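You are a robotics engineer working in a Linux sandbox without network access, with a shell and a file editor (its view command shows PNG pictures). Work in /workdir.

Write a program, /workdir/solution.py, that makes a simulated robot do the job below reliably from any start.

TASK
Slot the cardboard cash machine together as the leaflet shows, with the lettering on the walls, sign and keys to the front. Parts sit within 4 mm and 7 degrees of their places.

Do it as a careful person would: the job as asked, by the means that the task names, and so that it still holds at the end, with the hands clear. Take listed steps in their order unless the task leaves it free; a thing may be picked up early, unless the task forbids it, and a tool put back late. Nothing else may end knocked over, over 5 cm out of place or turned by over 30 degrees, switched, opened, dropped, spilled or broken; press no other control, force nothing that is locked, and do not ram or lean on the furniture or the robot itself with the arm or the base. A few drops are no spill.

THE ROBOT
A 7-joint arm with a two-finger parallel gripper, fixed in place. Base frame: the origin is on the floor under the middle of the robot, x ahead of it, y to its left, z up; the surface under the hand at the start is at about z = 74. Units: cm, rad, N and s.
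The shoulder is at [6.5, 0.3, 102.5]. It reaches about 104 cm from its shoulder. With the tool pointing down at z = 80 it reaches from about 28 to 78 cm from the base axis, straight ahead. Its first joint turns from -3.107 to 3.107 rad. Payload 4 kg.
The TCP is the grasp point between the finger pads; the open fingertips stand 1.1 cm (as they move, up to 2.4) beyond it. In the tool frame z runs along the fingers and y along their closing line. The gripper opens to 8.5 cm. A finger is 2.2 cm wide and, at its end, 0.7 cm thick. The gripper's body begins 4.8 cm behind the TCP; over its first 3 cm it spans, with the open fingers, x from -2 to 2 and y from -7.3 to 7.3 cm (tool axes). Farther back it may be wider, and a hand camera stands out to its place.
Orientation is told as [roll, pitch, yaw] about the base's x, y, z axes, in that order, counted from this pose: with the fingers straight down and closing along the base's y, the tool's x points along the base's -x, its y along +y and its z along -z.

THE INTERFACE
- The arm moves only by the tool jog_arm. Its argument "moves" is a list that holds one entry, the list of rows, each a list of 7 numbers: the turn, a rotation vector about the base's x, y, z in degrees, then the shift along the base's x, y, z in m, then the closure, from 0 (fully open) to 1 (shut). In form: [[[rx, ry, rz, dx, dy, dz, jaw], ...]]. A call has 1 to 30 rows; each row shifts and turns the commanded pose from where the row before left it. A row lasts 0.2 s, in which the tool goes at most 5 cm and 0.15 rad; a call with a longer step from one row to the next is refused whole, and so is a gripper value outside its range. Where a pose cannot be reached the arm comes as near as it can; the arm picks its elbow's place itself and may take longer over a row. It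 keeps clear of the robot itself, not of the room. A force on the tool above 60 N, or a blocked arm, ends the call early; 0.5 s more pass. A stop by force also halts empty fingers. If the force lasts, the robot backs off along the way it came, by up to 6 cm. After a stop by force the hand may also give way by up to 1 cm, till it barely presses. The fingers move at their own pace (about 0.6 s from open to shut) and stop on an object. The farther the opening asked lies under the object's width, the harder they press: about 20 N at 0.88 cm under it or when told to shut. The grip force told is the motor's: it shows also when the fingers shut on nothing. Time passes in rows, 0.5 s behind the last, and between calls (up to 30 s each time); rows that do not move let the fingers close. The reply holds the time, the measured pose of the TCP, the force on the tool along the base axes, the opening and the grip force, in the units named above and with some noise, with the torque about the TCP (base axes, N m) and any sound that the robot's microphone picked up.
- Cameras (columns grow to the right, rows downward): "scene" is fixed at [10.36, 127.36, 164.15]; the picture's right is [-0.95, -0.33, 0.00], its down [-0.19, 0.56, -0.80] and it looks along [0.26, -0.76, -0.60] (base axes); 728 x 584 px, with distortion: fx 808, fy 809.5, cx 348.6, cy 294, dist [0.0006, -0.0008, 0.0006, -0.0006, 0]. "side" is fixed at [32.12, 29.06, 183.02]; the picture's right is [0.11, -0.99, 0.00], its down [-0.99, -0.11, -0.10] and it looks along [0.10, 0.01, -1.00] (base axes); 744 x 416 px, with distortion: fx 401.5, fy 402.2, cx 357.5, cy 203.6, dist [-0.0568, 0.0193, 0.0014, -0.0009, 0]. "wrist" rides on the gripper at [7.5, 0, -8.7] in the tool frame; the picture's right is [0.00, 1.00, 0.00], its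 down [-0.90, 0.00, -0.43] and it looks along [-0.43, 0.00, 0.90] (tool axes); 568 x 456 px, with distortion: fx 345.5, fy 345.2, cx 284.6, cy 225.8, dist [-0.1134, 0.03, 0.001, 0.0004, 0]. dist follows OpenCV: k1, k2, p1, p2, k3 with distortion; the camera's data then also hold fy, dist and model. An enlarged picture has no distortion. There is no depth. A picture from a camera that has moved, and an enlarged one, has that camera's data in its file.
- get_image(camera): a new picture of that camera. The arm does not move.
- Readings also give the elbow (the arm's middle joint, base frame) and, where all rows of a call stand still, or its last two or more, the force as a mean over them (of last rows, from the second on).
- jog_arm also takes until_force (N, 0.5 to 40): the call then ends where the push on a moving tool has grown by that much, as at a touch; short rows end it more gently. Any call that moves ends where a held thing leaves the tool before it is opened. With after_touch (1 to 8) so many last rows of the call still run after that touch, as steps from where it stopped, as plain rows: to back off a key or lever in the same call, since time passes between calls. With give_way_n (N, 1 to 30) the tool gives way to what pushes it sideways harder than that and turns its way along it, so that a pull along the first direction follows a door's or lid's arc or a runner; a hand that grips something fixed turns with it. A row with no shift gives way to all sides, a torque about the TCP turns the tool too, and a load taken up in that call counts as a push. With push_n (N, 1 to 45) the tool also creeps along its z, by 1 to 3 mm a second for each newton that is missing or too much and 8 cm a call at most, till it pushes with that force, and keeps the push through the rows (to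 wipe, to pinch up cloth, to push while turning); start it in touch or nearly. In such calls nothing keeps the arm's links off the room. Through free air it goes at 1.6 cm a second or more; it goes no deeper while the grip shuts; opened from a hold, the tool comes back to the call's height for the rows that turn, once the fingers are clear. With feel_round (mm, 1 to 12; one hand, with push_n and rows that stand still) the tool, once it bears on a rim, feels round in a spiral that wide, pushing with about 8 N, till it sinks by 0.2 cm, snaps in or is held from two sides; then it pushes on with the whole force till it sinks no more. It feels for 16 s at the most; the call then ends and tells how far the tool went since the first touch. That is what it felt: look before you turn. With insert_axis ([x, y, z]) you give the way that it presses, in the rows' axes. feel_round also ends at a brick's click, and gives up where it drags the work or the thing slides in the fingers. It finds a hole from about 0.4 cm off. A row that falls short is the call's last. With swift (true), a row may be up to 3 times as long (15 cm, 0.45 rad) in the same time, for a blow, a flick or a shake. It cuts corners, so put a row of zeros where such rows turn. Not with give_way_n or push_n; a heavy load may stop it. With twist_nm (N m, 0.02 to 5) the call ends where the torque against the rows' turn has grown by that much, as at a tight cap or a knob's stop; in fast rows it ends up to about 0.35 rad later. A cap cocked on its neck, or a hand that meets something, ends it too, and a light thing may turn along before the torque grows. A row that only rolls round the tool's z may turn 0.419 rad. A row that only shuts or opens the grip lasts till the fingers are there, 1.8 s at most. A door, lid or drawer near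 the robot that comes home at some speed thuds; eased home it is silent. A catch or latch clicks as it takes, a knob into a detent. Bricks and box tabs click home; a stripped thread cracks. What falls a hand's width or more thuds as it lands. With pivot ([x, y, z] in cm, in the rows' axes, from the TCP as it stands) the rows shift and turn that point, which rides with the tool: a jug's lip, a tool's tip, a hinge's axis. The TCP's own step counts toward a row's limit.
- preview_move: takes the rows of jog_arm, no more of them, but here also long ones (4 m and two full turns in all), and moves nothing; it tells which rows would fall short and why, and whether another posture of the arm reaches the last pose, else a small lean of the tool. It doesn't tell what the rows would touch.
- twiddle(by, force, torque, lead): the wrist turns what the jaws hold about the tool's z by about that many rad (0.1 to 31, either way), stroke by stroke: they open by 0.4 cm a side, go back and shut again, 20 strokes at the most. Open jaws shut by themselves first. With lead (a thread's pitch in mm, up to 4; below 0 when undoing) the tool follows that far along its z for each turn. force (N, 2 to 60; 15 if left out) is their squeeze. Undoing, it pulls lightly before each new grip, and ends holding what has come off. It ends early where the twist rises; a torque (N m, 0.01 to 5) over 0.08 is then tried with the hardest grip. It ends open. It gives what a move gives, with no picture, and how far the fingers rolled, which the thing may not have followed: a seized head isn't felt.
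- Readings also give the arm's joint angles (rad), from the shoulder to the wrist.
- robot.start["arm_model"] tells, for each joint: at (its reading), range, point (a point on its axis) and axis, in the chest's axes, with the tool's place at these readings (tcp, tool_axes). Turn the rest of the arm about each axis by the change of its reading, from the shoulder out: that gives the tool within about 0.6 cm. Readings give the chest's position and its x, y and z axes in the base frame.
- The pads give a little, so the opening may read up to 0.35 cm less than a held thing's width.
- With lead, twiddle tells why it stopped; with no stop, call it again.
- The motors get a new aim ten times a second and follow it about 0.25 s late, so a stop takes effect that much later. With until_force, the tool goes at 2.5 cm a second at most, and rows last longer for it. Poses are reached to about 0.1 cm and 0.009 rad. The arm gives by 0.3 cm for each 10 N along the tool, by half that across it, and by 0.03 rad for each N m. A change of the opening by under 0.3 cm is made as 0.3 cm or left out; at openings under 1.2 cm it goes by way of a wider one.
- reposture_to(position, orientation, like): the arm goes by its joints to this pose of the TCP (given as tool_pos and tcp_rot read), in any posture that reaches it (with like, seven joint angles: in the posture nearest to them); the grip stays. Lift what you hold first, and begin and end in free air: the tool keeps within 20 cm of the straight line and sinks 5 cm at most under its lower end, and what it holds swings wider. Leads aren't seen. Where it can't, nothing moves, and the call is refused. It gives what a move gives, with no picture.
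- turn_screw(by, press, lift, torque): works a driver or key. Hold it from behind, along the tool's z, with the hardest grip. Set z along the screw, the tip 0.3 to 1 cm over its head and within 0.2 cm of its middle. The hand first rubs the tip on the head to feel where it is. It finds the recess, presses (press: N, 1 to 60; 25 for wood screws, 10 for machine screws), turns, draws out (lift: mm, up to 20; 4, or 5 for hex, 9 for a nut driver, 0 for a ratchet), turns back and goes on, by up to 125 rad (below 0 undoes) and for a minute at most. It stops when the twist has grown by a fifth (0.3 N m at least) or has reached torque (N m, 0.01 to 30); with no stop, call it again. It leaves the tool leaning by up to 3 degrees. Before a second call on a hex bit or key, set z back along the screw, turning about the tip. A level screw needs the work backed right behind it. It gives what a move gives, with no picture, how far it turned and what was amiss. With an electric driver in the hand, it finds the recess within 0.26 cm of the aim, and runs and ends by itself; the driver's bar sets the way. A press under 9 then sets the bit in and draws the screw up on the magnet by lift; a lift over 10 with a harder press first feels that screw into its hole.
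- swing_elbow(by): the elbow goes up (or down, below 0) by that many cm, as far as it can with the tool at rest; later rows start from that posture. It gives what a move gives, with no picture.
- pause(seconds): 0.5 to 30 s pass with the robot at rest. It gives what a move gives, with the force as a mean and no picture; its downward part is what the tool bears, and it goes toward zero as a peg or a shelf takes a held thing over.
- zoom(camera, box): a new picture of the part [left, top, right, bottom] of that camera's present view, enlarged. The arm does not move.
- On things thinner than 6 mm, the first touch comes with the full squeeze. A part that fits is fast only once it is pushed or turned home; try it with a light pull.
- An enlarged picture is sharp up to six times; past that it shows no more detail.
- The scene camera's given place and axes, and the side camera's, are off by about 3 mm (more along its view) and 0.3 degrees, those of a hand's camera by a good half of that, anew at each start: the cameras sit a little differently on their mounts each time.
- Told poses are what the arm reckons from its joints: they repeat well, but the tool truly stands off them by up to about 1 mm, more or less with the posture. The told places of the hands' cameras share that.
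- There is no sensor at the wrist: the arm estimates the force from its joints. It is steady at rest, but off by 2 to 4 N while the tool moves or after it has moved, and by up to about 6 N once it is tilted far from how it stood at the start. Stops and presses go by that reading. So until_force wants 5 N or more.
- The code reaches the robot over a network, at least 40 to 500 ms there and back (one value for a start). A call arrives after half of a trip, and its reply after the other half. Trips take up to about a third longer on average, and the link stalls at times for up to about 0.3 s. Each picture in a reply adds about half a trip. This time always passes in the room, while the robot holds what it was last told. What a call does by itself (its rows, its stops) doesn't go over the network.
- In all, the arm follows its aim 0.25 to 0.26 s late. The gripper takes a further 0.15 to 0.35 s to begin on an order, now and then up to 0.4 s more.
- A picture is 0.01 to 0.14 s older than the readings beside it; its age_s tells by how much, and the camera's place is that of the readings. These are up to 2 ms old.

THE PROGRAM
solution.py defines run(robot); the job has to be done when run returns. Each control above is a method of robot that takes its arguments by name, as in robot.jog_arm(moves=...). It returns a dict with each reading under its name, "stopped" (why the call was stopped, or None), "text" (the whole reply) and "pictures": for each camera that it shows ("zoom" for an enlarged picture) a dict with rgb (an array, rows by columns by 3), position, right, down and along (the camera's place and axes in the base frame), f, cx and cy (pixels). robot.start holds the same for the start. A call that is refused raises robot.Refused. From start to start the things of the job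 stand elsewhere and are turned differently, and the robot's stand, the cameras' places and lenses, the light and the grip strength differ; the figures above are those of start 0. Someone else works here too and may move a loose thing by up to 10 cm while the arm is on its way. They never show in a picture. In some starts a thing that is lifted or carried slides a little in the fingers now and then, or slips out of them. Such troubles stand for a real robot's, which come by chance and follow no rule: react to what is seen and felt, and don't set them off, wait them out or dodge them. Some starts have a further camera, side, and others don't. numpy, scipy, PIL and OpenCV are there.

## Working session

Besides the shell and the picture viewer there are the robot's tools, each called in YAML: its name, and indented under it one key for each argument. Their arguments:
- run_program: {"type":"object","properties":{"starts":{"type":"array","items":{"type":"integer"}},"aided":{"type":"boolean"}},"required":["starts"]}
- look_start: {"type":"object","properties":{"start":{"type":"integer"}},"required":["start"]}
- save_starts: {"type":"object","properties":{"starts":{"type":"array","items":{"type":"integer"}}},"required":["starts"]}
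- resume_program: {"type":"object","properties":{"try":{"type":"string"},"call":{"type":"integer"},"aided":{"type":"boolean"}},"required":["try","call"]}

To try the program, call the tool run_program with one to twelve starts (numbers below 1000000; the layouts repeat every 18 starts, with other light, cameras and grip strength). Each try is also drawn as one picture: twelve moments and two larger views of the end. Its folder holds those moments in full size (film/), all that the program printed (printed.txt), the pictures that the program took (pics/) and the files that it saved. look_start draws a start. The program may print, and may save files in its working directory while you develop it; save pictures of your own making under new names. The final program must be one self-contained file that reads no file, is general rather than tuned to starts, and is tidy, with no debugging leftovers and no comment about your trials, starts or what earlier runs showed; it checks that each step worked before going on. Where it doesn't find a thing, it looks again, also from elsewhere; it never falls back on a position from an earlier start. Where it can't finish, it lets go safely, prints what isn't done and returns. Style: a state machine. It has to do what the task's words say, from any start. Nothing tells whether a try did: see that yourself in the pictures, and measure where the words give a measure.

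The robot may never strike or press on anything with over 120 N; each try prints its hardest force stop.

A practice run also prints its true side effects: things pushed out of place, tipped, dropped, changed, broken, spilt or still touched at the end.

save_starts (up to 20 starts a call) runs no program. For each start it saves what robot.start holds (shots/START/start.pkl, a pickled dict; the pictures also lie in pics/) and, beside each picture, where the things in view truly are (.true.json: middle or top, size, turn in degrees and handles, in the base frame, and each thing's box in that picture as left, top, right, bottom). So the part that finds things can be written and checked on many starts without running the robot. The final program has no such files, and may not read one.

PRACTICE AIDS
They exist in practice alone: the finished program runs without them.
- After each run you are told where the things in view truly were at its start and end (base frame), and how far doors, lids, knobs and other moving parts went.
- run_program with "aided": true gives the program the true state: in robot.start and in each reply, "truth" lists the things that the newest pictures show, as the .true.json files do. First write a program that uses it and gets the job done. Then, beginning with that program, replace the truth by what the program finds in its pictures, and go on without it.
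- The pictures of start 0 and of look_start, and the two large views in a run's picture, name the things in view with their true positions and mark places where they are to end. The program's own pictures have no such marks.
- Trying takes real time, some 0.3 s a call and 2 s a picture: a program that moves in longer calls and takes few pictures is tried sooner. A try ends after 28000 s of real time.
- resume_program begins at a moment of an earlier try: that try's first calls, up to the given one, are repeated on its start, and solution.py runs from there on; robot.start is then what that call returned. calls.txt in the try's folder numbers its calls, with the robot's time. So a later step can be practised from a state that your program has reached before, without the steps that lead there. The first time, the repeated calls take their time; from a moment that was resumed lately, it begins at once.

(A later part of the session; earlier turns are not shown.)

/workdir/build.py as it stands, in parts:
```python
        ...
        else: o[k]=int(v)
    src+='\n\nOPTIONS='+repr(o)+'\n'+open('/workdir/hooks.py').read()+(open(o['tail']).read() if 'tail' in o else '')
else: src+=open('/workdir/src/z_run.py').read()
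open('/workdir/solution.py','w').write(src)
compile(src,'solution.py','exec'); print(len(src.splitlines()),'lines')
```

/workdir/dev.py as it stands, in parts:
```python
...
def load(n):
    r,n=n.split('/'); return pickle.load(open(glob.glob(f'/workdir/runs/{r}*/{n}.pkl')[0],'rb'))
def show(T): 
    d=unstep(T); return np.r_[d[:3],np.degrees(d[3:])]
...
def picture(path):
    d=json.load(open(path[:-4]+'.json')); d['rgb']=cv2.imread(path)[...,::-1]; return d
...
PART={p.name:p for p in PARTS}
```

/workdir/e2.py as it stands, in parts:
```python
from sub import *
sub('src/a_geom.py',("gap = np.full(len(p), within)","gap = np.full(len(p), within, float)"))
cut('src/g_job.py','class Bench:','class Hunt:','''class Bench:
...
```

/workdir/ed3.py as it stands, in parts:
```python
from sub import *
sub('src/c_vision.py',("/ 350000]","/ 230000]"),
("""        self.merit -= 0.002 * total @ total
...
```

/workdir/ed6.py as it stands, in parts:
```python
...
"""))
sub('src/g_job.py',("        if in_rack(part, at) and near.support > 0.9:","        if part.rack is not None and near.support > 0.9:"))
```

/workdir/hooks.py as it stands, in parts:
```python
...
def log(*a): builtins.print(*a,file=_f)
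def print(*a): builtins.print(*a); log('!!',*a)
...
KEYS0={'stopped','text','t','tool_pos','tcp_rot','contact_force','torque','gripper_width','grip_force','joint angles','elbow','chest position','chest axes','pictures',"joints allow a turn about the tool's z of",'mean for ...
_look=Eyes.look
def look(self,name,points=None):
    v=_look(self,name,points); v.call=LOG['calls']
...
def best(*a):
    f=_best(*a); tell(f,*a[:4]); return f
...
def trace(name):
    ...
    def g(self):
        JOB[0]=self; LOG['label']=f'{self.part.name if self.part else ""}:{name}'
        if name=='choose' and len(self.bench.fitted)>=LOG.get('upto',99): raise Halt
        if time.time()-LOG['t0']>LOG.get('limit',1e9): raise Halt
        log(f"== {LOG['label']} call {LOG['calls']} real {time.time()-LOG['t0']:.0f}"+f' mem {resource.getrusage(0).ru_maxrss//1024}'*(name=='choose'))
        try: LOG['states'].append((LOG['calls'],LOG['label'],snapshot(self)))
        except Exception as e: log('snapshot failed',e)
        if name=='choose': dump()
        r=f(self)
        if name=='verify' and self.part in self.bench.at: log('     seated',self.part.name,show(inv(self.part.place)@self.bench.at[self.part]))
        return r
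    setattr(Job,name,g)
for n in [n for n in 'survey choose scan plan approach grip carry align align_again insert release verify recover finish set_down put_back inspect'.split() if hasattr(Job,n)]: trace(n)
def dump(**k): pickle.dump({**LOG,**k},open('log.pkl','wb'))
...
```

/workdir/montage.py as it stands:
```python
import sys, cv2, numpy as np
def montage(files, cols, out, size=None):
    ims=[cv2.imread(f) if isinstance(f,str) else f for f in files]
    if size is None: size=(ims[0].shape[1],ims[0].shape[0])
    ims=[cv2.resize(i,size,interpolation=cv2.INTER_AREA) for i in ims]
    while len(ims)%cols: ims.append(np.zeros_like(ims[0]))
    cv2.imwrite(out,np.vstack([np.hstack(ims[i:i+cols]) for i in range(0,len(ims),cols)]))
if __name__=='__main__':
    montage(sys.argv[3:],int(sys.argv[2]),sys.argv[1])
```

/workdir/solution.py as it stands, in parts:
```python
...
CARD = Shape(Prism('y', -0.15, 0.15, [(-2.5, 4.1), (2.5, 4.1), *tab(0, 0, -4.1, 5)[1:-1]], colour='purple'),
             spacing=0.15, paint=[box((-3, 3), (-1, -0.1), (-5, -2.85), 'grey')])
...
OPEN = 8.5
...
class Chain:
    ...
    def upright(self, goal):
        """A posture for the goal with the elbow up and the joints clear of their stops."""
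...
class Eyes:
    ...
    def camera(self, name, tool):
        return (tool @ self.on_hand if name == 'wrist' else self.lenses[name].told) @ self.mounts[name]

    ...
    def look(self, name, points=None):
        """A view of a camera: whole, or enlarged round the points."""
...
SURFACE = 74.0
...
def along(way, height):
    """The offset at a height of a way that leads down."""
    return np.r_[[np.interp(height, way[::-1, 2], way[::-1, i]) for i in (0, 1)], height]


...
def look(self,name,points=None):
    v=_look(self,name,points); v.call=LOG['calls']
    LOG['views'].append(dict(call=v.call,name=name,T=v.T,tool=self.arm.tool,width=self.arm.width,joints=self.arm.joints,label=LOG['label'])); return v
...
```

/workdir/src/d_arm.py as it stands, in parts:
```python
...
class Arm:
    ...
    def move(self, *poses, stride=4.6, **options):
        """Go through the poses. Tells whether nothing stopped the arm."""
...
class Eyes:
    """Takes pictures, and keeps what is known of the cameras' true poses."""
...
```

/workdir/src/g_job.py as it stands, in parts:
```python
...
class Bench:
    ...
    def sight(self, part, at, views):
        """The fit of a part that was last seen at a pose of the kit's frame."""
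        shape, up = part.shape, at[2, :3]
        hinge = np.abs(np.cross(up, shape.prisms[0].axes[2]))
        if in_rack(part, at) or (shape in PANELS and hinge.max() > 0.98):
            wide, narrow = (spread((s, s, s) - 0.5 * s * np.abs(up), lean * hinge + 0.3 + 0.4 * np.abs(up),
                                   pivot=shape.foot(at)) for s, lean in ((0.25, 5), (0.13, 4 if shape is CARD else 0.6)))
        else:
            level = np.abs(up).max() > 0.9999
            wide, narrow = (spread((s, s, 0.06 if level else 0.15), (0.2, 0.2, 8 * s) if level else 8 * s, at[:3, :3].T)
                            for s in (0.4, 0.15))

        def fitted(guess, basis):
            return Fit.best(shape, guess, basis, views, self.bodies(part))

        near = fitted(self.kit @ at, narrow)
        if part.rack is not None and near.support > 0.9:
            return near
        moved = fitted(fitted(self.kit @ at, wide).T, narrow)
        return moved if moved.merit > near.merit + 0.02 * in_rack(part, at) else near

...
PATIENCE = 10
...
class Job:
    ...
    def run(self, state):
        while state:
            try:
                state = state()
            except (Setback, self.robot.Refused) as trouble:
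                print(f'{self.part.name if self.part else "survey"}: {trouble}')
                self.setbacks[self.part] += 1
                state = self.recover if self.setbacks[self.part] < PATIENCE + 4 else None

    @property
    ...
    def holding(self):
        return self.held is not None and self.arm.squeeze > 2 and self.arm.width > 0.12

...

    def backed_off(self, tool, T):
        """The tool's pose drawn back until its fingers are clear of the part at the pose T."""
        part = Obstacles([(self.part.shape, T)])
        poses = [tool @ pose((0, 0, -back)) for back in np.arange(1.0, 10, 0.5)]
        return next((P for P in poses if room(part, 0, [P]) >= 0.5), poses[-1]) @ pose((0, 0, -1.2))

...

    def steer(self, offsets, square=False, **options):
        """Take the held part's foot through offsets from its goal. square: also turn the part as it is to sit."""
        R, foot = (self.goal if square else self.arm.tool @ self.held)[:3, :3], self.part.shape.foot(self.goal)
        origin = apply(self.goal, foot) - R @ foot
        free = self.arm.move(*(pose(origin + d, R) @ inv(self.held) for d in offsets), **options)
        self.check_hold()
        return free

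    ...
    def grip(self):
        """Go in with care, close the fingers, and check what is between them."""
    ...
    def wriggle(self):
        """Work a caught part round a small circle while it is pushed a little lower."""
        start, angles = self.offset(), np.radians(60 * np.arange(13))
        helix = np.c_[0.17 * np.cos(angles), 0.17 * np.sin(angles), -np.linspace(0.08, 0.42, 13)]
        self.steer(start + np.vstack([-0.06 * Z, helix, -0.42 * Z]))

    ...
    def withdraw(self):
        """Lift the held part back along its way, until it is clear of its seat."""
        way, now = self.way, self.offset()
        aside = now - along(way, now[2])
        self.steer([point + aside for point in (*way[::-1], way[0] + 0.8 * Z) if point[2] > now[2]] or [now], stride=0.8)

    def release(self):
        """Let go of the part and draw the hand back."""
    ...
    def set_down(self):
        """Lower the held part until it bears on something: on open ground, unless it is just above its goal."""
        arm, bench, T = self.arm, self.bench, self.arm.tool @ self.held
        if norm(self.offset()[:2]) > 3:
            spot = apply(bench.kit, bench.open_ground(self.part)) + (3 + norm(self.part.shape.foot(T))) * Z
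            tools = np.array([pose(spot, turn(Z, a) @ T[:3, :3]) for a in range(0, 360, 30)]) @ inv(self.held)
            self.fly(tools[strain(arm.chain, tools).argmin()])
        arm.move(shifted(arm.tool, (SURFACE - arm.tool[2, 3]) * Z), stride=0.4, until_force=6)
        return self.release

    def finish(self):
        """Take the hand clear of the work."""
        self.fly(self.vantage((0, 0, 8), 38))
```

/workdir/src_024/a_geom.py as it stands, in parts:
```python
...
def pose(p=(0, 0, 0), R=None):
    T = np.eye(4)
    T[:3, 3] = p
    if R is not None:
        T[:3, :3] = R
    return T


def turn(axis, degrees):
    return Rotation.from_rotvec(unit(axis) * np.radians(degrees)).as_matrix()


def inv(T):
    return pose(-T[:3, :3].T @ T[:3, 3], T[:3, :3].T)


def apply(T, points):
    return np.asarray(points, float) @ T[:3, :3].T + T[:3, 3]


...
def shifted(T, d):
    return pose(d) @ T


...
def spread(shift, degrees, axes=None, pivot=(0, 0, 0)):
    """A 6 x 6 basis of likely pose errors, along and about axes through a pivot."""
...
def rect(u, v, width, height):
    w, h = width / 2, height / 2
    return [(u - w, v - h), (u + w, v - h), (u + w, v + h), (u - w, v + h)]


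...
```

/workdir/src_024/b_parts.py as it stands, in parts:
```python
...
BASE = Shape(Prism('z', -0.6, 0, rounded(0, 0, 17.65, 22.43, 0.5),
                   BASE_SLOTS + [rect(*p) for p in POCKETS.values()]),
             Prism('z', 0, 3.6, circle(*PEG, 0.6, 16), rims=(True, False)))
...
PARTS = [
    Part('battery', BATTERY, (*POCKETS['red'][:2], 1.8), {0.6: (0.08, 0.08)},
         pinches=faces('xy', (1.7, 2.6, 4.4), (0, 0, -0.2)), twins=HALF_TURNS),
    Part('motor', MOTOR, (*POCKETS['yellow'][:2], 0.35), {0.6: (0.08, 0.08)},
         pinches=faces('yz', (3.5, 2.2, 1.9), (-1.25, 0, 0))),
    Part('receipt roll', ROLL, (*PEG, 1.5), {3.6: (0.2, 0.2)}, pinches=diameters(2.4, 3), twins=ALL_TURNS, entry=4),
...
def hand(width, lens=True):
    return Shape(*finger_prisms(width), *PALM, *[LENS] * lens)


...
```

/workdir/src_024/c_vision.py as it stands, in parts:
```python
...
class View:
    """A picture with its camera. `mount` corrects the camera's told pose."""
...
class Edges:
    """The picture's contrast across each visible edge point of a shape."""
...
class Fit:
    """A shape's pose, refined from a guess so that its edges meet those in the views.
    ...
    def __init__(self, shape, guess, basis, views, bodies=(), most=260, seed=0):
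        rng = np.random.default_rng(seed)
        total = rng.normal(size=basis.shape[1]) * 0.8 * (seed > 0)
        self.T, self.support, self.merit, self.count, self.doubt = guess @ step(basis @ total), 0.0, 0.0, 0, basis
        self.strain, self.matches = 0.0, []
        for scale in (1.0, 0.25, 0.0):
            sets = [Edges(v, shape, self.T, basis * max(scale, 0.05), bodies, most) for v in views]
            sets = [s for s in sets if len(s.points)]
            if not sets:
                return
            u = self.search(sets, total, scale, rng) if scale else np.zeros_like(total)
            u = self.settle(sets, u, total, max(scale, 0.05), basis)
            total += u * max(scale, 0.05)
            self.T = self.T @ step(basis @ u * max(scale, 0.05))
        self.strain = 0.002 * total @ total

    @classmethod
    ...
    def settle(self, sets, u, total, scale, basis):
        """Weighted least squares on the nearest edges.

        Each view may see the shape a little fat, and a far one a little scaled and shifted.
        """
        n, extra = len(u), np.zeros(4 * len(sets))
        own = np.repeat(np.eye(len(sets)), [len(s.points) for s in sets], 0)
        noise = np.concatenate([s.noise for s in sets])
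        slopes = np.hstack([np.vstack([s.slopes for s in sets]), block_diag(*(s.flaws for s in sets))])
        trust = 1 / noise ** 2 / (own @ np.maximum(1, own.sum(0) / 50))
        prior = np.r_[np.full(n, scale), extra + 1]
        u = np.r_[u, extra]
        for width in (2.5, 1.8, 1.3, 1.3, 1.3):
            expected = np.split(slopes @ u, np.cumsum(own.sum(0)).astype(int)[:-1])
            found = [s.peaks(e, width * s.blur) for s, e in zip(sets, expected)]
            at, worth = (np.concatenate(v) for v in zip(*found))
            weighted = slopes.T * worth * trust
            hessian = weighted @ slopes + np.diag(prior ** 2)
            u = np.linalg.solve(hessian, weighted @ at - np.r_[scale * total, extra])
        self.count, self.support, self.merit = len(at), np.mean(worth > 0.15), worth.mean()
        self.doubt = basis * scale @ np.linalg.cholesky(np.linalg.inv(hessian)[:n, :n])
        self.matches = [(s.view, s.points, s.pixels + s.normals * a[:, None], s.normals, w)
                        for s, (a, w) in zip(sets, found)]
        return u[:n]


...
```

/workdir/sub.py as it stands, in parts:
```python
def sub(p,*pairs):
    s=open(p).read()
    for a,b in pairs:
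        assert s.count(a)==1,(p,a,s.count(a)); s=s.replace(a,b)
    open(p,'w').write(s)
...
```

```bash
cd /workdir && grep -E '\[(266|267|315|316|266, 267|315, 316)\]' runs/026_start60/dev.txt | cut -c1-160; cat dev.py | head -80; sed -n 1,60p t48.py
```

```text
     fit group [266] [ 0.17 -0.02  0.03 -0.03 -0.04  0.06] 0.95/0.62 429 sd [0.01 0.01 0.01]
     fit group [267] [-0.09 -0.03 -0.08  0.04  0.00 -0.11] 0.95/0.70 169 sd [0.14 0.11 0.13]
     fit SIDE [266, 267] [-0.03  0.03  0.21 -0.12  0.01  0.11] 0.97/0.67 385 sd [0.04 0.00 0.02]
     fit SIDE [266, 267] [-0.06  0.03  0.23 -0.13 -0.01  0.11] 0.95/0.67 385 sd [0.04 0.00 0.02]
     fit SIDE [266, 267] [-0.00  0.00  0.00  0.00  0.02  0.01] 0.97/0.66 384 sd [0.04 0.00 0.02]
     fit group [315] [ 0.08 -0.00  0.05 -0.07 -0.05 -0.16] 0.96/0.63 469 sd [0.02 0.01 0.01]
     fit group [316] [-0.09 -0.05 -0.06 -0.00  0.04 -0.02] 0.99/0.76 162 sd [0.14 0.11 0.13]
     fit SIDE [315, 316] [ 0.01  0.04  0.03 -0.14  0.13 -0.10] 0.99/0.68 490 sd [0.04 0.01 0.02]
import pickle,glob,os,time,json
for f in sorted(glob.glob('/workdir/src/[a-y]_*.py')): exec(compile(open(f).read(),f,'exec'))
np.set_printoptions(precision=3,suppress=True,linewidth=200)
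from montage import montage
def load(n):
    r,n=n.split('/'); return pickle.load(open(glob.glob(f'/workdir/runs/{r}*/{n}.pkl')[0],'rb'))
def show(T): 
    d=unstep(T); return np.r_[d[:3],np.degrees(d[3:])]
def draw(v,fits=(),shapes=()):
    im=np.ascontiguousarray(v.rgb[...,::-1]).clip(0,255).astype(np.uint8)
    for f in fits:
        for vv,p,px,n,w in f.matches:
            if vv is v:
                for q,ww in zip(v.project(apply(f.T,p)),w): cv2.circle(im,tuple(np.rint(q*16).astype(int)),14,(0,255,0) if ww>.15 else (0,0,255),-1,cv2.LINE_AA,4)
    for s,T in shapes:
        P=apply(T,s.edges[:,0]); P=P[v.sees(P,[(s,T)])]
        for q in v.project(P): cv2.circle(im,tuple(np.rint(q*16).astype(int)),12,(255,255,0),-1,cv2.LINE_AA,4)
    return im
def ortho(views,o,u,v,ur,vr,s=40):
    import ortho as O
    return O.ortho([dict(rgb=w.rgb.clip(0,255).astype(np.uint8),w=w) for w in views],o,u,v,ur,vr,s,proj=lambda p,P:p['w'].project(P))
def picture(path):
    d=json.load(open(path[:-4]+'.json')); d['rgb']=cv2.imread(path)[...,::-1]; return d
def runviews(d):
    L=pickle.load(open(d+'/log.pkl','rb')); out=[]
    files=sorted(f for f in glob.glob(d+'/pics/*.png') if not os.path.basename(f).startswith('000')); files.sort(key=lambda f:int(os.path.basename(f).split('_')[0]))
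    for f,m in zip(files,L['views']):
        v=View(picture(f)); v.T=m['T']; v.name=m['name']; v.call=m['call']; v.file=f; v.tool=m['tool']; v.label=m['label']
        v.hand=[(hand(round(m['width'],1),m['name']!='wrist'),m['tool'])]; out.append(v)
    return L,out
NAMES={'battery':'red battery','motor':'yellow motor','receipt roll':'white receipt roll','card sleeve':'card sleeve','money':'play money bundle','key block':'key block'}
def truth(s):
    t={}
    for f in glob.glob(f'/workdir/shots/{s%18}/pics/*.true.json'):
        for x in json.load(open(f))['things']: t[x['name']]=x
    return t
PART={p.name:p for p in PARTS}
from replay import *
import sys
# slides seen at the first look, in the tool's frame
for d in sorted(glob.glob('runs/01[5-9]*')+glob.glob('runs/02[2-9]*')):
    try: L=pickle.load(open(d+'/log.pkl','rb'))
    except Exception: continue
    S=L['states']; out=[]
    for k in range(1,len(S)-1):
        if S[k][1].endswith(':align') and S[k-1][1].endswith(':carry'):
            try: a,b=restore(S[k][2]),restore(S[k+1][2])
            except Exception as e: continue
            if a.held is None or b.held is None: continue
            D=b.held@inv(a.held); c=np.array([0,0,tip(a.grasp.width)-.8]); s=apply(D,c)-c; r=show(D)[3:]
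            if norm(s)>.3 or norm(r)>3: out.append(f"{a.part.name}{fmt(s)}{fmt(r)} g{fmt(-a.arm.tool[2,:3])}")
    if out: print(d[5:],*out,sep='\n    ')
```

```bash
cd /workdir && cat > t55.py <<'EOF'
from dev import *
import sys
names=sys.argv[1].split(',')
def cases():
    for d in sorted(glob.glob('runs/01[5-9]*')+glob.glob('runs/02[2346]*')):
        try: L=pickle.load(open(d+'/log.pkl','rb'))
        except Exception: continue
        if L.get('state',1) is None: continue
        files=sorted((f for f in glob.glob(d+'/pics/*.png') if not os.path.basename(f).startswith('000')),key=lambda f:int(os.path.basename(f).split('_')[0]))
        if len(files)!=len(L['views']): continue
        byc={m['call']:(f,m) for f,m in zip(files,L['views'])}
        for name in names:
            F=[f for f in L['fits'] if f['label']==name+':verify']
            if len(F)<3 or len(F[-1]['calls'])!=2: continue
            last=F[-1]; kit=[f for f in F if f['name']=='group' and f['calls']==last['calls'][:1]][0]['T']
            V=[]
            for c,T in zip(last['calls'],last['viewT']):
                f,m=byc[c]; v=View(picture(f)); v.T=T; v.hand=[(hand(round(m['width'],1),m['name']!='wrist'),m['tool'])]; v.call=c; V.append(v)
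            yield d,PART[name],kit,V,last
out=[]
for d,part,kit,V,last in cases():
    bodies=[(BASE,kit)]+[(p.shape,kit@p.place) for p in PARTS[:PARTS.index(part)]]
    T0=kit@part.place
    row=[show(inv(T0)@last['T'])[:3]]
    if np.abs(row[0]).max()>.5: continue
    for views in (V[:1],V[1:]):
        b=spread((0.15,0.15 if views is V[:1] else .02,0.15),(1,0.5,0.3))
        f=Fit.best(part.shape,last['T'],b,views,bodies); row.append(show(inv(T0)@f.T)[:3])
    out.append(np.array(row)); print(d[5:],part.name[:5],*row,flush=True)
out=np.array(out); print('mean',*out.mean(0)); print('sd',*out.std(0))
EOF
OMP_NUM_THREADS=1 timeout 550 python t55.py 'right side wall,left side wall' | cut -c1-130
```

```text
015_start10 right [-0.021  0.025  0.073] [-0.051  0.026  0.11 ] [-0.033  0.023 -0.024]
015_start10 left  [-0.08  -0.114  0.126] [-0.039 -0.115 -0.039] [-0.081 -0.113  0.131]
015_start14 right [-0.043 -0.102 -0.002] [-0.069 -0.128 -0.023] [-0.042 -0.102  0.001]
015_start14 left  [ 0.022 -0.087 -0.118] [-0.056 -0.096 -0.168] [ 0.024 -0.087 -0.105]
015_start8 right [-0.112 -0.051  0.116] [-0.074 -0.041  0.107] [-0.116 -0.051  0.126]
015_start8 left  [-0.03  -0.052  0.007] [-0.187 -0.059  0.032] [-0.026 -0.051 -0.011]
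016_start1 right [-0.032 -0.052 -0.048] [-0.062 -0.055 -0.173] [-0.05  -0.048  0.033]
016_start1 left  [-0.046 -0.014 -0.025] [-0.088 -0.004  0.027] [-0.049 -0.014 -0.063]
016_start14 right [-0.024 -0.081  0.076] [-0.023 -0.079  0.093] [-0.024 -0.076 -0.001]
016_start14 left  [-0.1   -0.056 -0.012] [-0.119 -0.056 -0.005] [-0.051 -0.052 -0.037]
016_start20 right [-0.018 -0.098  0.019] [-0.031 -0.102 -0.065] [-0.05  -0.092  0.088]
016_start20 left  [-0.04  -0.026  0.017] [-0.085 -0.014  0.103] [-0.041 -0.028 -0.01 ]
016_start22 right [-0.089 -0.084  0.002] [-0.092 -0.087 -0.021] [-0.091 -0.082  0.031]
016_start22 left  [-0.009 -0.022 -0.   ] [-0.025 -0.023  0.015] [-0.01  -0.022 -0.021]
017_start23 right [-0.057 -0.165  0.113] [-0.053 -0.173  0.108] [-0.081 -0.162  0.095]
017_start23 left  [-0.056 -0.005  0.021] [-0.177 -0.002  0.136] [-0.039 -0.002 -0.055]
017_start24 right [-0.057 -0.094  0.125] [-0.048 -0.099  0.172] [-0.102 -0.091  0.135]
017_start24 left  [-0.134  0.045  0.041] [-0.185  0.041  0.063] [-0.093  0.042 -0.027]
017_start25 right [-0.004 -0.037  0.064] [ 0.013 -0.051  0.125] [-0.001 -0.037  0.019]
017_start25 left  [-0.093  0.032 -0.011] [-0.128  0.044  0.053] [-0.075  0.033 -0.011]
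017_start27 right [ 0.02  -0.079  0.102] [ 0.025 -0.091  0.09 ] [-0.031 -0.08   0.08 ]
017_start27 left  [-0.035 -0.006  0.033] [-0.11  -0.002  0.092] [ 0.    -0.001 -0.012]
017_start28 right [-0.072 -0.082  0.057] [-0.07  -0.083  0.079] [-0.06  -0.081  0.062]
017_start28 left  [-0.087  0.011  0.066] [-0.143  0.01   0.083] [-0.036  0.013  0.042]
017_start29 right [-0.044 -0.111  0.059] [-0.067 -0.111  0.086] [ 0.017 -0.11   0.015]
017_start29 left  [-0.04  -0.031  0.03 ] [-0.146 -0.033  0.077] [ 0.013 -0.032 -0.001]
017_start34 right [-0.025 -0.06   0.069] [-0.023 -0.061  0.085] [-0.031 -0.06   0.053]
017_start34 left  [ 0.037 -0.142 -0.02 ] [ 0.007 -0.142  0.038] [ 0.061 -0.141 -0.068]
018_start14 right [ 0.031 -0.086  0.025] [ 0.034 -0.096  0.015] [ 0.019 -0.087  0.049]
018_start14 left  [ 0.018 -0.079  0.016] [-0.022 -0.077  0.024] [ 0.039 -0.077 -0.068]
018_start25 right [-0.046 -0.099 -0.009] [-0.067 -0.108 -0.068] [-0.043 -0.098 -0.025]
018_start25 left  [-0.134  0.011  0.022] [-0.211  0.015  0.13 ] [-0.123  0.012  0.039]
019_start31 right [ 0.001 -0.011  0.086] [-0.008 -0.005  0.154] [-0.006 -0.009  0.064]
019_start31 left  [-0.062 -0.148 -0.002] [-0.027 -0.153  0.067] [-0.044 -0.148 -0.044]
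019_start34 right [ 0.031 -0.079  0.069] [ 0.01  -0.077  0.138] [ 0.038 -0.078  0.002]
019_start34 left  [ 0.01  -0.112 -0.125] [ 0.011 -0.108 -0.134] [ 0.041 -0.111 -0.131]
019_start39 right [-0.044 -0.073 -0.043] [ 0.006 -0.073  0.015] [-0.06  -0.074 -0.018]
019_start39 left  [-0.049  0.079 -0.067] [-0.073  0.084 -0.073] [-0.097  0.077  0.024]
019_start44 right [-0.003 -0.098  0.081] [-0.001 -0.108  0.106] [ 0.018 -0.097 -0.016]
019_start44 left  [-0.151  0.03   0.08 ] [-0.265  0.03   0.134] [-0.096  0.034 -0.046]
022_start44 right [-0.022 -0.09   0.117] [-0.024 -0.104  0.137] [-0.023 -0.087  0.001]
022_start44 left  [-0.14   0.043  0.081] [-0.196  0.041  0.094] [-0.081  0.043 -0.   ]
022_start49 right [ 0.042 -0.088  0.142] [ 0.044 -0.088  0.151] [-0.002 -0.088  0.144]
022_start49 left  [-0.019 -0.091 -0.033] [-0.023 -0.092 -0.039] [-0.003 -0.092 -0.022]
022_start50 right [-0.086 -0.075  0.135] [-0.017 -0.08  -0.031] [-0.106 -0.075  0.148]
022_start50 left  [-0.013 -0.026  0.141] [-0.002 -0.026  0.178] [-0.078 -0.023  0.081]
022_start52 right [-0.024 -0.05   0.183] [-0.011 -0.058  0.229] [-0.06  -0.049  0.07 ]
022_start52 left  [ 0.035 -0.087  0.024] [ 0.075 -0.091  0.001] [ 0.034 -0.086  0.032]
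023_start3 right [-0.005 -0.056  0.079] [ 0.029 -0.05   0.043] [-0.081 -0.051  0.149]
023_start3 left  [-0.027 -0.084  0.132] [-0.021 -0.079  0.145] [-0.02  -0.088  0.036]
023_start4 right [-0.041 -0.074  0.015] [-0.041 -0.072  0.078] [ 0.015 -0.073 -0.051]
023_start4 left  [-0.021  0.017  0.104] [-0.051  0.016  0.129] [0.017 0.019 0.025]
024_start14 right [ 0.001 -0.049  0.038] [-0.032 -0.033 -0.047] [ 0.031 -0.049  0.019]
024_start14 left  [-0.079 -0.031  0.014] [-0.096 -0.034 -0.017] [-0.029 -0.025 -0.044]
024_start2 right [ 0.021 -0.087 -0.004] [ 0.069 -0.095  0.011] [ 0.041 -0.087 -0.012]
024_start2 left  [-0.088  0.028 -0.026] [-0.147  0.033  0.016] [-0.048  0.029 -0.035]
024_start6 right [-0.002 -0.086  0.092] [ 0.002 -0.094  0.107] [ 0.013 -0.082  0.015]
024_start6 left  [-0.08   0.031  0.133] [-0.109  0.031  0.142] [-0.033  0.033  0.084]
026_start53 right [-0.026 -0.104  0.033] [-0.03  -0.112  0.029] [-0.013 -0.104  0.03 ]
026_start53 left  [-0.053 -0.007 -0.026] [-0.062 -0.009 -0.032] [-0.02  -0.008  0.018]
026_start60 right [-0.173 -0.046  0.144] [-0.019 -0.047  0.095] [-0.197 -0.046  0.133]
026_start60 left  [-0.17  -0.046  0.034] [-0.182 -0.04   0.043] [-0.118 -0.045  0.071]
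026_start64 right [-0.035 -0.083  0.088] [-0.033 -0.094  0.094] [-0.038 -0.082  0.014]
026_start64 left  [-0.062 -0.022  0.015] [-0.11  -0.024  0.018] [ 0.007 -0.019 -0.039]
026_start67 right [ 0.034 -0.093  0.092] [ 0.033 -0.103  0.112] [-0.015 -0.093  0.066]
026_start67 left  [-0.03  -0.122  0.001] [-0.042 -0.122 -0.077] [-0.032 -0.123 -0.017]
mean [-0.041 -0.054  0.043] [-0.056 -0.056  0.051] [-0.034 -0.053  0.018]
sd [0.05  0.051 0.063] [0.07  0.055 0.082] [0.049 0.051 0.061]
```

```bash
cd /workdir && cp -r src src_026 && python - <<'EOF'
from sub import sub
sub('src/g_job.py',
('''    def steer(self, offsets, square=False, **options):
        """Take the held part's foot through offsets from its goal. square: also turn the part as it is to sit."""
        R, foot = (self.goal if square else self.arm.tool @ self.held)[:3, :3], self.part.shape.foot(self.goal)
        origin = apply(self.goal, foot) - R @ foot
        free = self.arm.move(*(pose(origin + d, R) @ inv(self.held) for d in offsets), **options)
''','''    def steer(self, offsets, square=False, wobble=0.0, **options):
        """Take the held part's foot through offsets from its goal.

        square: also turn the part as it is to sit. wobble: twist it to and fro by so many degrees on the way.
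        """
        R, foot = (self.goal if square else self.arm.tool @ self.held)[:3, :3], self.part.shape.foot(self.goal)
        twists = wobble * np.sin(np.linspace(0, 2 * np.pi, len(offsets)))
        poses = [pose(apply(self.goal, foot) + d, turn(Z, a) @ R) @ pose(-foot) for d, a in zip(offsets, twists)]
        free = self.arm.move(*(poses @ inv(self.held)), **options)
'''),
("        self.steer(start + np.vstack([-0.06 * Z, helix, -0.42 * Z]))","        self.steer(start + np.vstack([-0.06 * Z, helix, -0.42 * Z]), wobble=0.6)"),
)
EOF
awk 'length>120 {print FILENAME": "FNR": "length": "$0}' src/*.py
```

```text
src/g_job.py: 82: 121:                                    pivot=shape.foot(at)) for s, lean in ((0.25, 5), (0.13, 4 if shape is CARD else 0.6)))
src/g_job.py: 249: 127:     """How far a pose in the kit's frame is from the part's place, as a share of what is allowed. Sitting proud counts more."""
src/g_job.py: 459: 122:                     far = stops[[len(stops) // 2, -1 - i]] + np.reshape(np.c_[rect(0, 0, 18, 10), np.zeros(4)], (4, 1, 3))
src/g_job.py: 685: 121:         self.steer([point + aside for point in (*way[::-1], way[0] + 0.8 * Z) if point[2] > now[2]] or [now], stride=0.8)
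```

```bash
cd /workdir && python - <<'EOF'
from sub import sub
s=open('src/a_geom.py').read()
open('src/a_geom.py','w').write('''"""Slot the cardboard cash machine together, in the order of its leaflet.

Every part is modelled as a few prisms. The kit and its parts are found, and then measured closely, by
fitting the models' edges to the pictures of the hand camera and the scene camera. For each part the
state machine (class Job) goes through

    choose -> scan -> plan -> approach -> grip -> carry -> align -> insert -> release -> verify

and at the end it looks the whole machine over. A step that does not work as planned raises a Setback:
the hand is then freed, the part is looked for again, and it is taken up afresh.
"""

'''+s)
sub('src/g_job.py',
('''            wide, narrow = (spread((s, s, s) - 0.5 * s * np.abs(up), lean * hinge + 0.3 + 0.4 * np.abs(up),
                                   pivot=shape.foot(at)) for s, lean in ((0.25, 5), (0.13, 4 if shape is CARD else 0.6)))
''','''            wide, narrow = (spread(s - 0.5 * s * np.abs(up), lean * hinge + 0.3 + 0.4 * np.abs(up), None, shape.foot(at))
                            for s, lean in ((0.25, 5), (0.13, 4 if shape is CARD else 0.6)))
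'''.replace("spread(s - 0.5 * s * np.abs(up), lean * hinge + 0.3 + 0.4 * np.abs(up), None, shape.foot(at))","spread(s - 0.5 * s * upright, lean * hinge + 0.3 + 0.4 * upright, pivot=foot)")),
("        shape, up = part.shape, at[2, :3]\n        hinge = np.abs(np.cross(up, shape.prisms[0].axes[2]))\n",
 "        shape, upright, foot = part.shape, np.abs(at[2, :3]), part.shape.foot(at)\n        hinge = np.abs(np.cross(upright, shape.prisms[0].axes[2]))\n"),
("level = np.abs(up).max() > 0.9999","level = upright.max() > 0.9999"),
('''    """How far a pose in the kit's frame is from the part's place, as a share of what is allowed. Sitting proud counts more."""
''','''    """How far a pose in the kit's frame is from the part's place, as a share of what is allowed.

    Sitting proud counts for more than being off to a side.
    """
'''),
('''                    far = stops[[len(stops) // 2, -1 - i]] + np.reshape(np.c_[rect(0, 0, 18, 10), np.zeros(4)], (4, 1, 3))
                    views.append(self.eyes.look('scene', apply(bench.kit, np.vstack(far))))
''','''                    far = [stops[k] + (*uv, 0) for k in (len(stops) // 2, -1 - i) for uv in rect(0, 0, 18, 10)]
                    views.append(self.eyes.look('scene', apply(bench.kit, far)))
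'''),
('''        aside = now - along(way, now[2])
        self.steer([point + aside for point in (*way[::-1], way[0] + 0.8 * Z) if point[2] > now[2]] or [now], stride=0.8)
''','''        aside = now - along(way, now[2])
        above = [point + aside for point in (*way[::-1], way[0] + 0.8 * Z) if point[2] > now[2]]
        self.steer(above or [now], stride=0.8)
'''),
('''            except (Setback, self.robot.Refused) as trouble:
                print(f'{self.part.name if self.part else "survey"}: {trouble}')
                self.setbacks[self.part] += 1
                state = self.recover if self.setbacks[self.part] < PATIENCE + 4 else None
''','''            except (Setback, self.robot.Refused, ValueError, LookupError) as trouble:
                print(f'{self.part.name if self.part else "survey"}: {trouble}')
                self.setbacks[self.part] += 1
                hopeless = self.setbacks[self.part] >= PATIENCE + 4
                state = None if state == self.abandon else self.abandon if hopeless else self.recover
'''),
('''    def finish(self):
''','''    def abandon(self):
        """The last resort: set down what is held just where it is, let go and lift the hand."""
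        arm = self.arm
        if self.holding():
            self.lower()
        arm.grip(min(OPEN, arm.width + 0.8))
        arm.move(arm.tool @ pose((0, 0, -6)), stride=1.5)

    def finish(self):
'''),
('''        arm.move(shifted(arm.tool, (SURFACE - arm.tool[2, 3]) * Z), stride=0.4, until_force=6)
        return self.release
''','''        self.lower()
        return self.release
'''),
('''    def backed_off(self, tool, T):
''','''    def lower(self):
        """Go straight down until the held part bears on something."""
        self.arm.move(shifted(self.arm.tool, (SURFACE - self.arm.tool[2, 3]) * Z), stride=0.4, until_force=6)

    def backed_off(self, tool, T):
'''),
)
EOF
sed -n '/def sight/,/return moved/p' src/g_job.py; awk 'length>120 {print FILENAME": "FNR": "length": "$0}' src/*.py
cat > unused.py <<'EOF'
import ast,re,collections,sys
src=open('solution.py').read(); t=ast.parse(src)
words=collections.Counter(re.findall(r'[A-Za-z_]\w*',re.sub(r'""".*?"""','',src,flags=re.S)))
for n in ast.walk(t):
    if isinstance(n,(ast.FunctionDef,ast.ClassDef)) and words[n.name]<2: print('unused def',n.name)
    if isinstance(n,ast.Name) and isinstance(n.ctx,ast.Store) and words[n.id]<2: print('unused name',n.id,n.lineno)
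    if isinstance(n,ast.Attribute) and isinstance(n.ctx,ast.Store) and words[n.attr]<2: print('unused attr',n.attr,n.lineno)
    if isinstance(n,ast.alias) and words[(n.asname or n.name)]<2: print('unused import',n.name)
    if isinstance(n,ast.FunctionDef):
        loads={x.id for x in ast.walk(n) if isinstance(x,ast.Name) and isinstance(x.ctx,ast.Load)}
        for x in ast.walk(n):
            if isinstance(x,ast.Name) and isinstance(x.ctx,ast.Store) and x.id not in loads and x.id!='_': print('unused local',n.name,x.id)
        for a in n.args.args:
            if a.arg not in loads and a.arg not in('self','cls'): print('unused arg',n.name,a.arg)
attrs={n.attr for n in ast.walk(t) if isinstance(n,ast.Attribute) and isinstance(n.ctx,ast.Load)}
for n in ast.walk(t):
    if isinstance(n,ast.Attribute) and isinstance(n.ctx,ast.Store) and n.attr not in attrs: print('never read',n.attr,n.lineno)
import builtins
defined={n.id for n in ast.walk(t) if isinstance(n,ast.Name) and isinstance(n.ctx,ast.Store)}|{n.name for n in ast.walk(t) if isinstance(n,(ast.FunctionDef,ast.ClassDef))}|{n.arg for n in ast.walk(t) if isinstance(n,ast.arg)}|{n.asname or n.name for n in ast.walk(t) if isinstance(n,ast.alias)}|{n.name for n in ast.walk(t) if isinstance(n,ast.ExceptHandler)}
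for n in ast.walk(t):
    if isinstance(n,ast.Name) and n.id not in defined and not hasattr(builtins,n.id): print('undefined',n.id,n.lineno)
EOF
python build.py && python unused.py
```

```text
    def sight(self, part, at, views):
        """The fit of a part that was last seen at a pose of the kit's frame."""
        shape, upright, foot = part.shape, np.abs(at[2, :3]), part.shape.foot(at)
        hinge = np.abs(np.cross(upright, shape.prisms[0].axes[2]))
        if in_rack(part, at) or (shape in PANELS and hinge.max() > 0.98):
            wide, narrow = (spread(s - 0.5 * s * upright, lean * hinge + 0.3 + 0.4 * upright, pivot=foot)
                            for s, lean in ((0.25, 5), (0.13, 4 if shape is CARD else 0.6)))
        else:
            level = upright.max() > 0.9999
            wide, narrow = (spread((s, s, 0.06 if level else 0.15), (0.2, 0.2, 8 * s) if level else 8 * s, at[:3, :3].T)
                            for s in (0.4, 0.15))

        def fitted(guess, basis):
            return Fit.best(shape, guess, basis, views, self.bodies(part))

        near = fitted(self.kit @ at, narrow)
        if part.rack is not None and near.support > 0.9:
            return near
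        moved = fitted(fitted(self.kit @ at, wide).T, narrow)
        return moved if moved.merit > near.merit + 0.02 * in_rack(part, at) else near
2327 lines
never read matches 723
never read matches 671
```

```bash
cd /workdir && python - <<'EOF'
from sub import sub
sub('src/c_vision.py',
("        self.strain, self.matches = 0.0, []\n","        self.strain = 0.0\n"),
("""        self.matches = [(s.view, s.points, s.pixels + s.normals * a[:, None], s.normals, w)
                        for s, (a, w) in zip(sets, found)]
""",""))
sub('src/g_job.py',("except (Setback, self.robot.Refused, ValueError, LookupError) as trouble:","except (Setback, self.robot.Refused, ValueError, LookupError, cv2.error) as trouble:"))
patch='''
Fit.matches=[]
_peaks=Edges.peaks
def peaks(self,*a):
    self.last=_peaks(self,*a); return self.last
Edges.peaks=peaks
_settle=Fit.settle
def settle(self,sets,*a):
    r=_settle(self,sets,*a); self.matches=[(s.view,s.points,s.pixels+s.normals*s.last[0][:,None],s.normals,s.last[1]) for s in sets]; return r
Fit.settle=settle
'''
sub('hooks.py',("_look=Eyes.look\n",patch+"_look=Eyes.look\n"),
("        r=f(self)\n        if name=='verify'","        try: r=f(self)\n        except Exception as e:\n            if not isinstance(e,Setback): log(traceback.format_exc()[-900:])\n            raise\n        if name=='verify'"),
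("put_back inspect'","put_back inspect abandon'"))
sub('dev.py',("from montage import montage\n","from montage import montage\n"+patch))
EOF
python build.py && python unused.py; python build.py dev limit=4200 patience=8
```

```text
2325 lines
2456 lines
```

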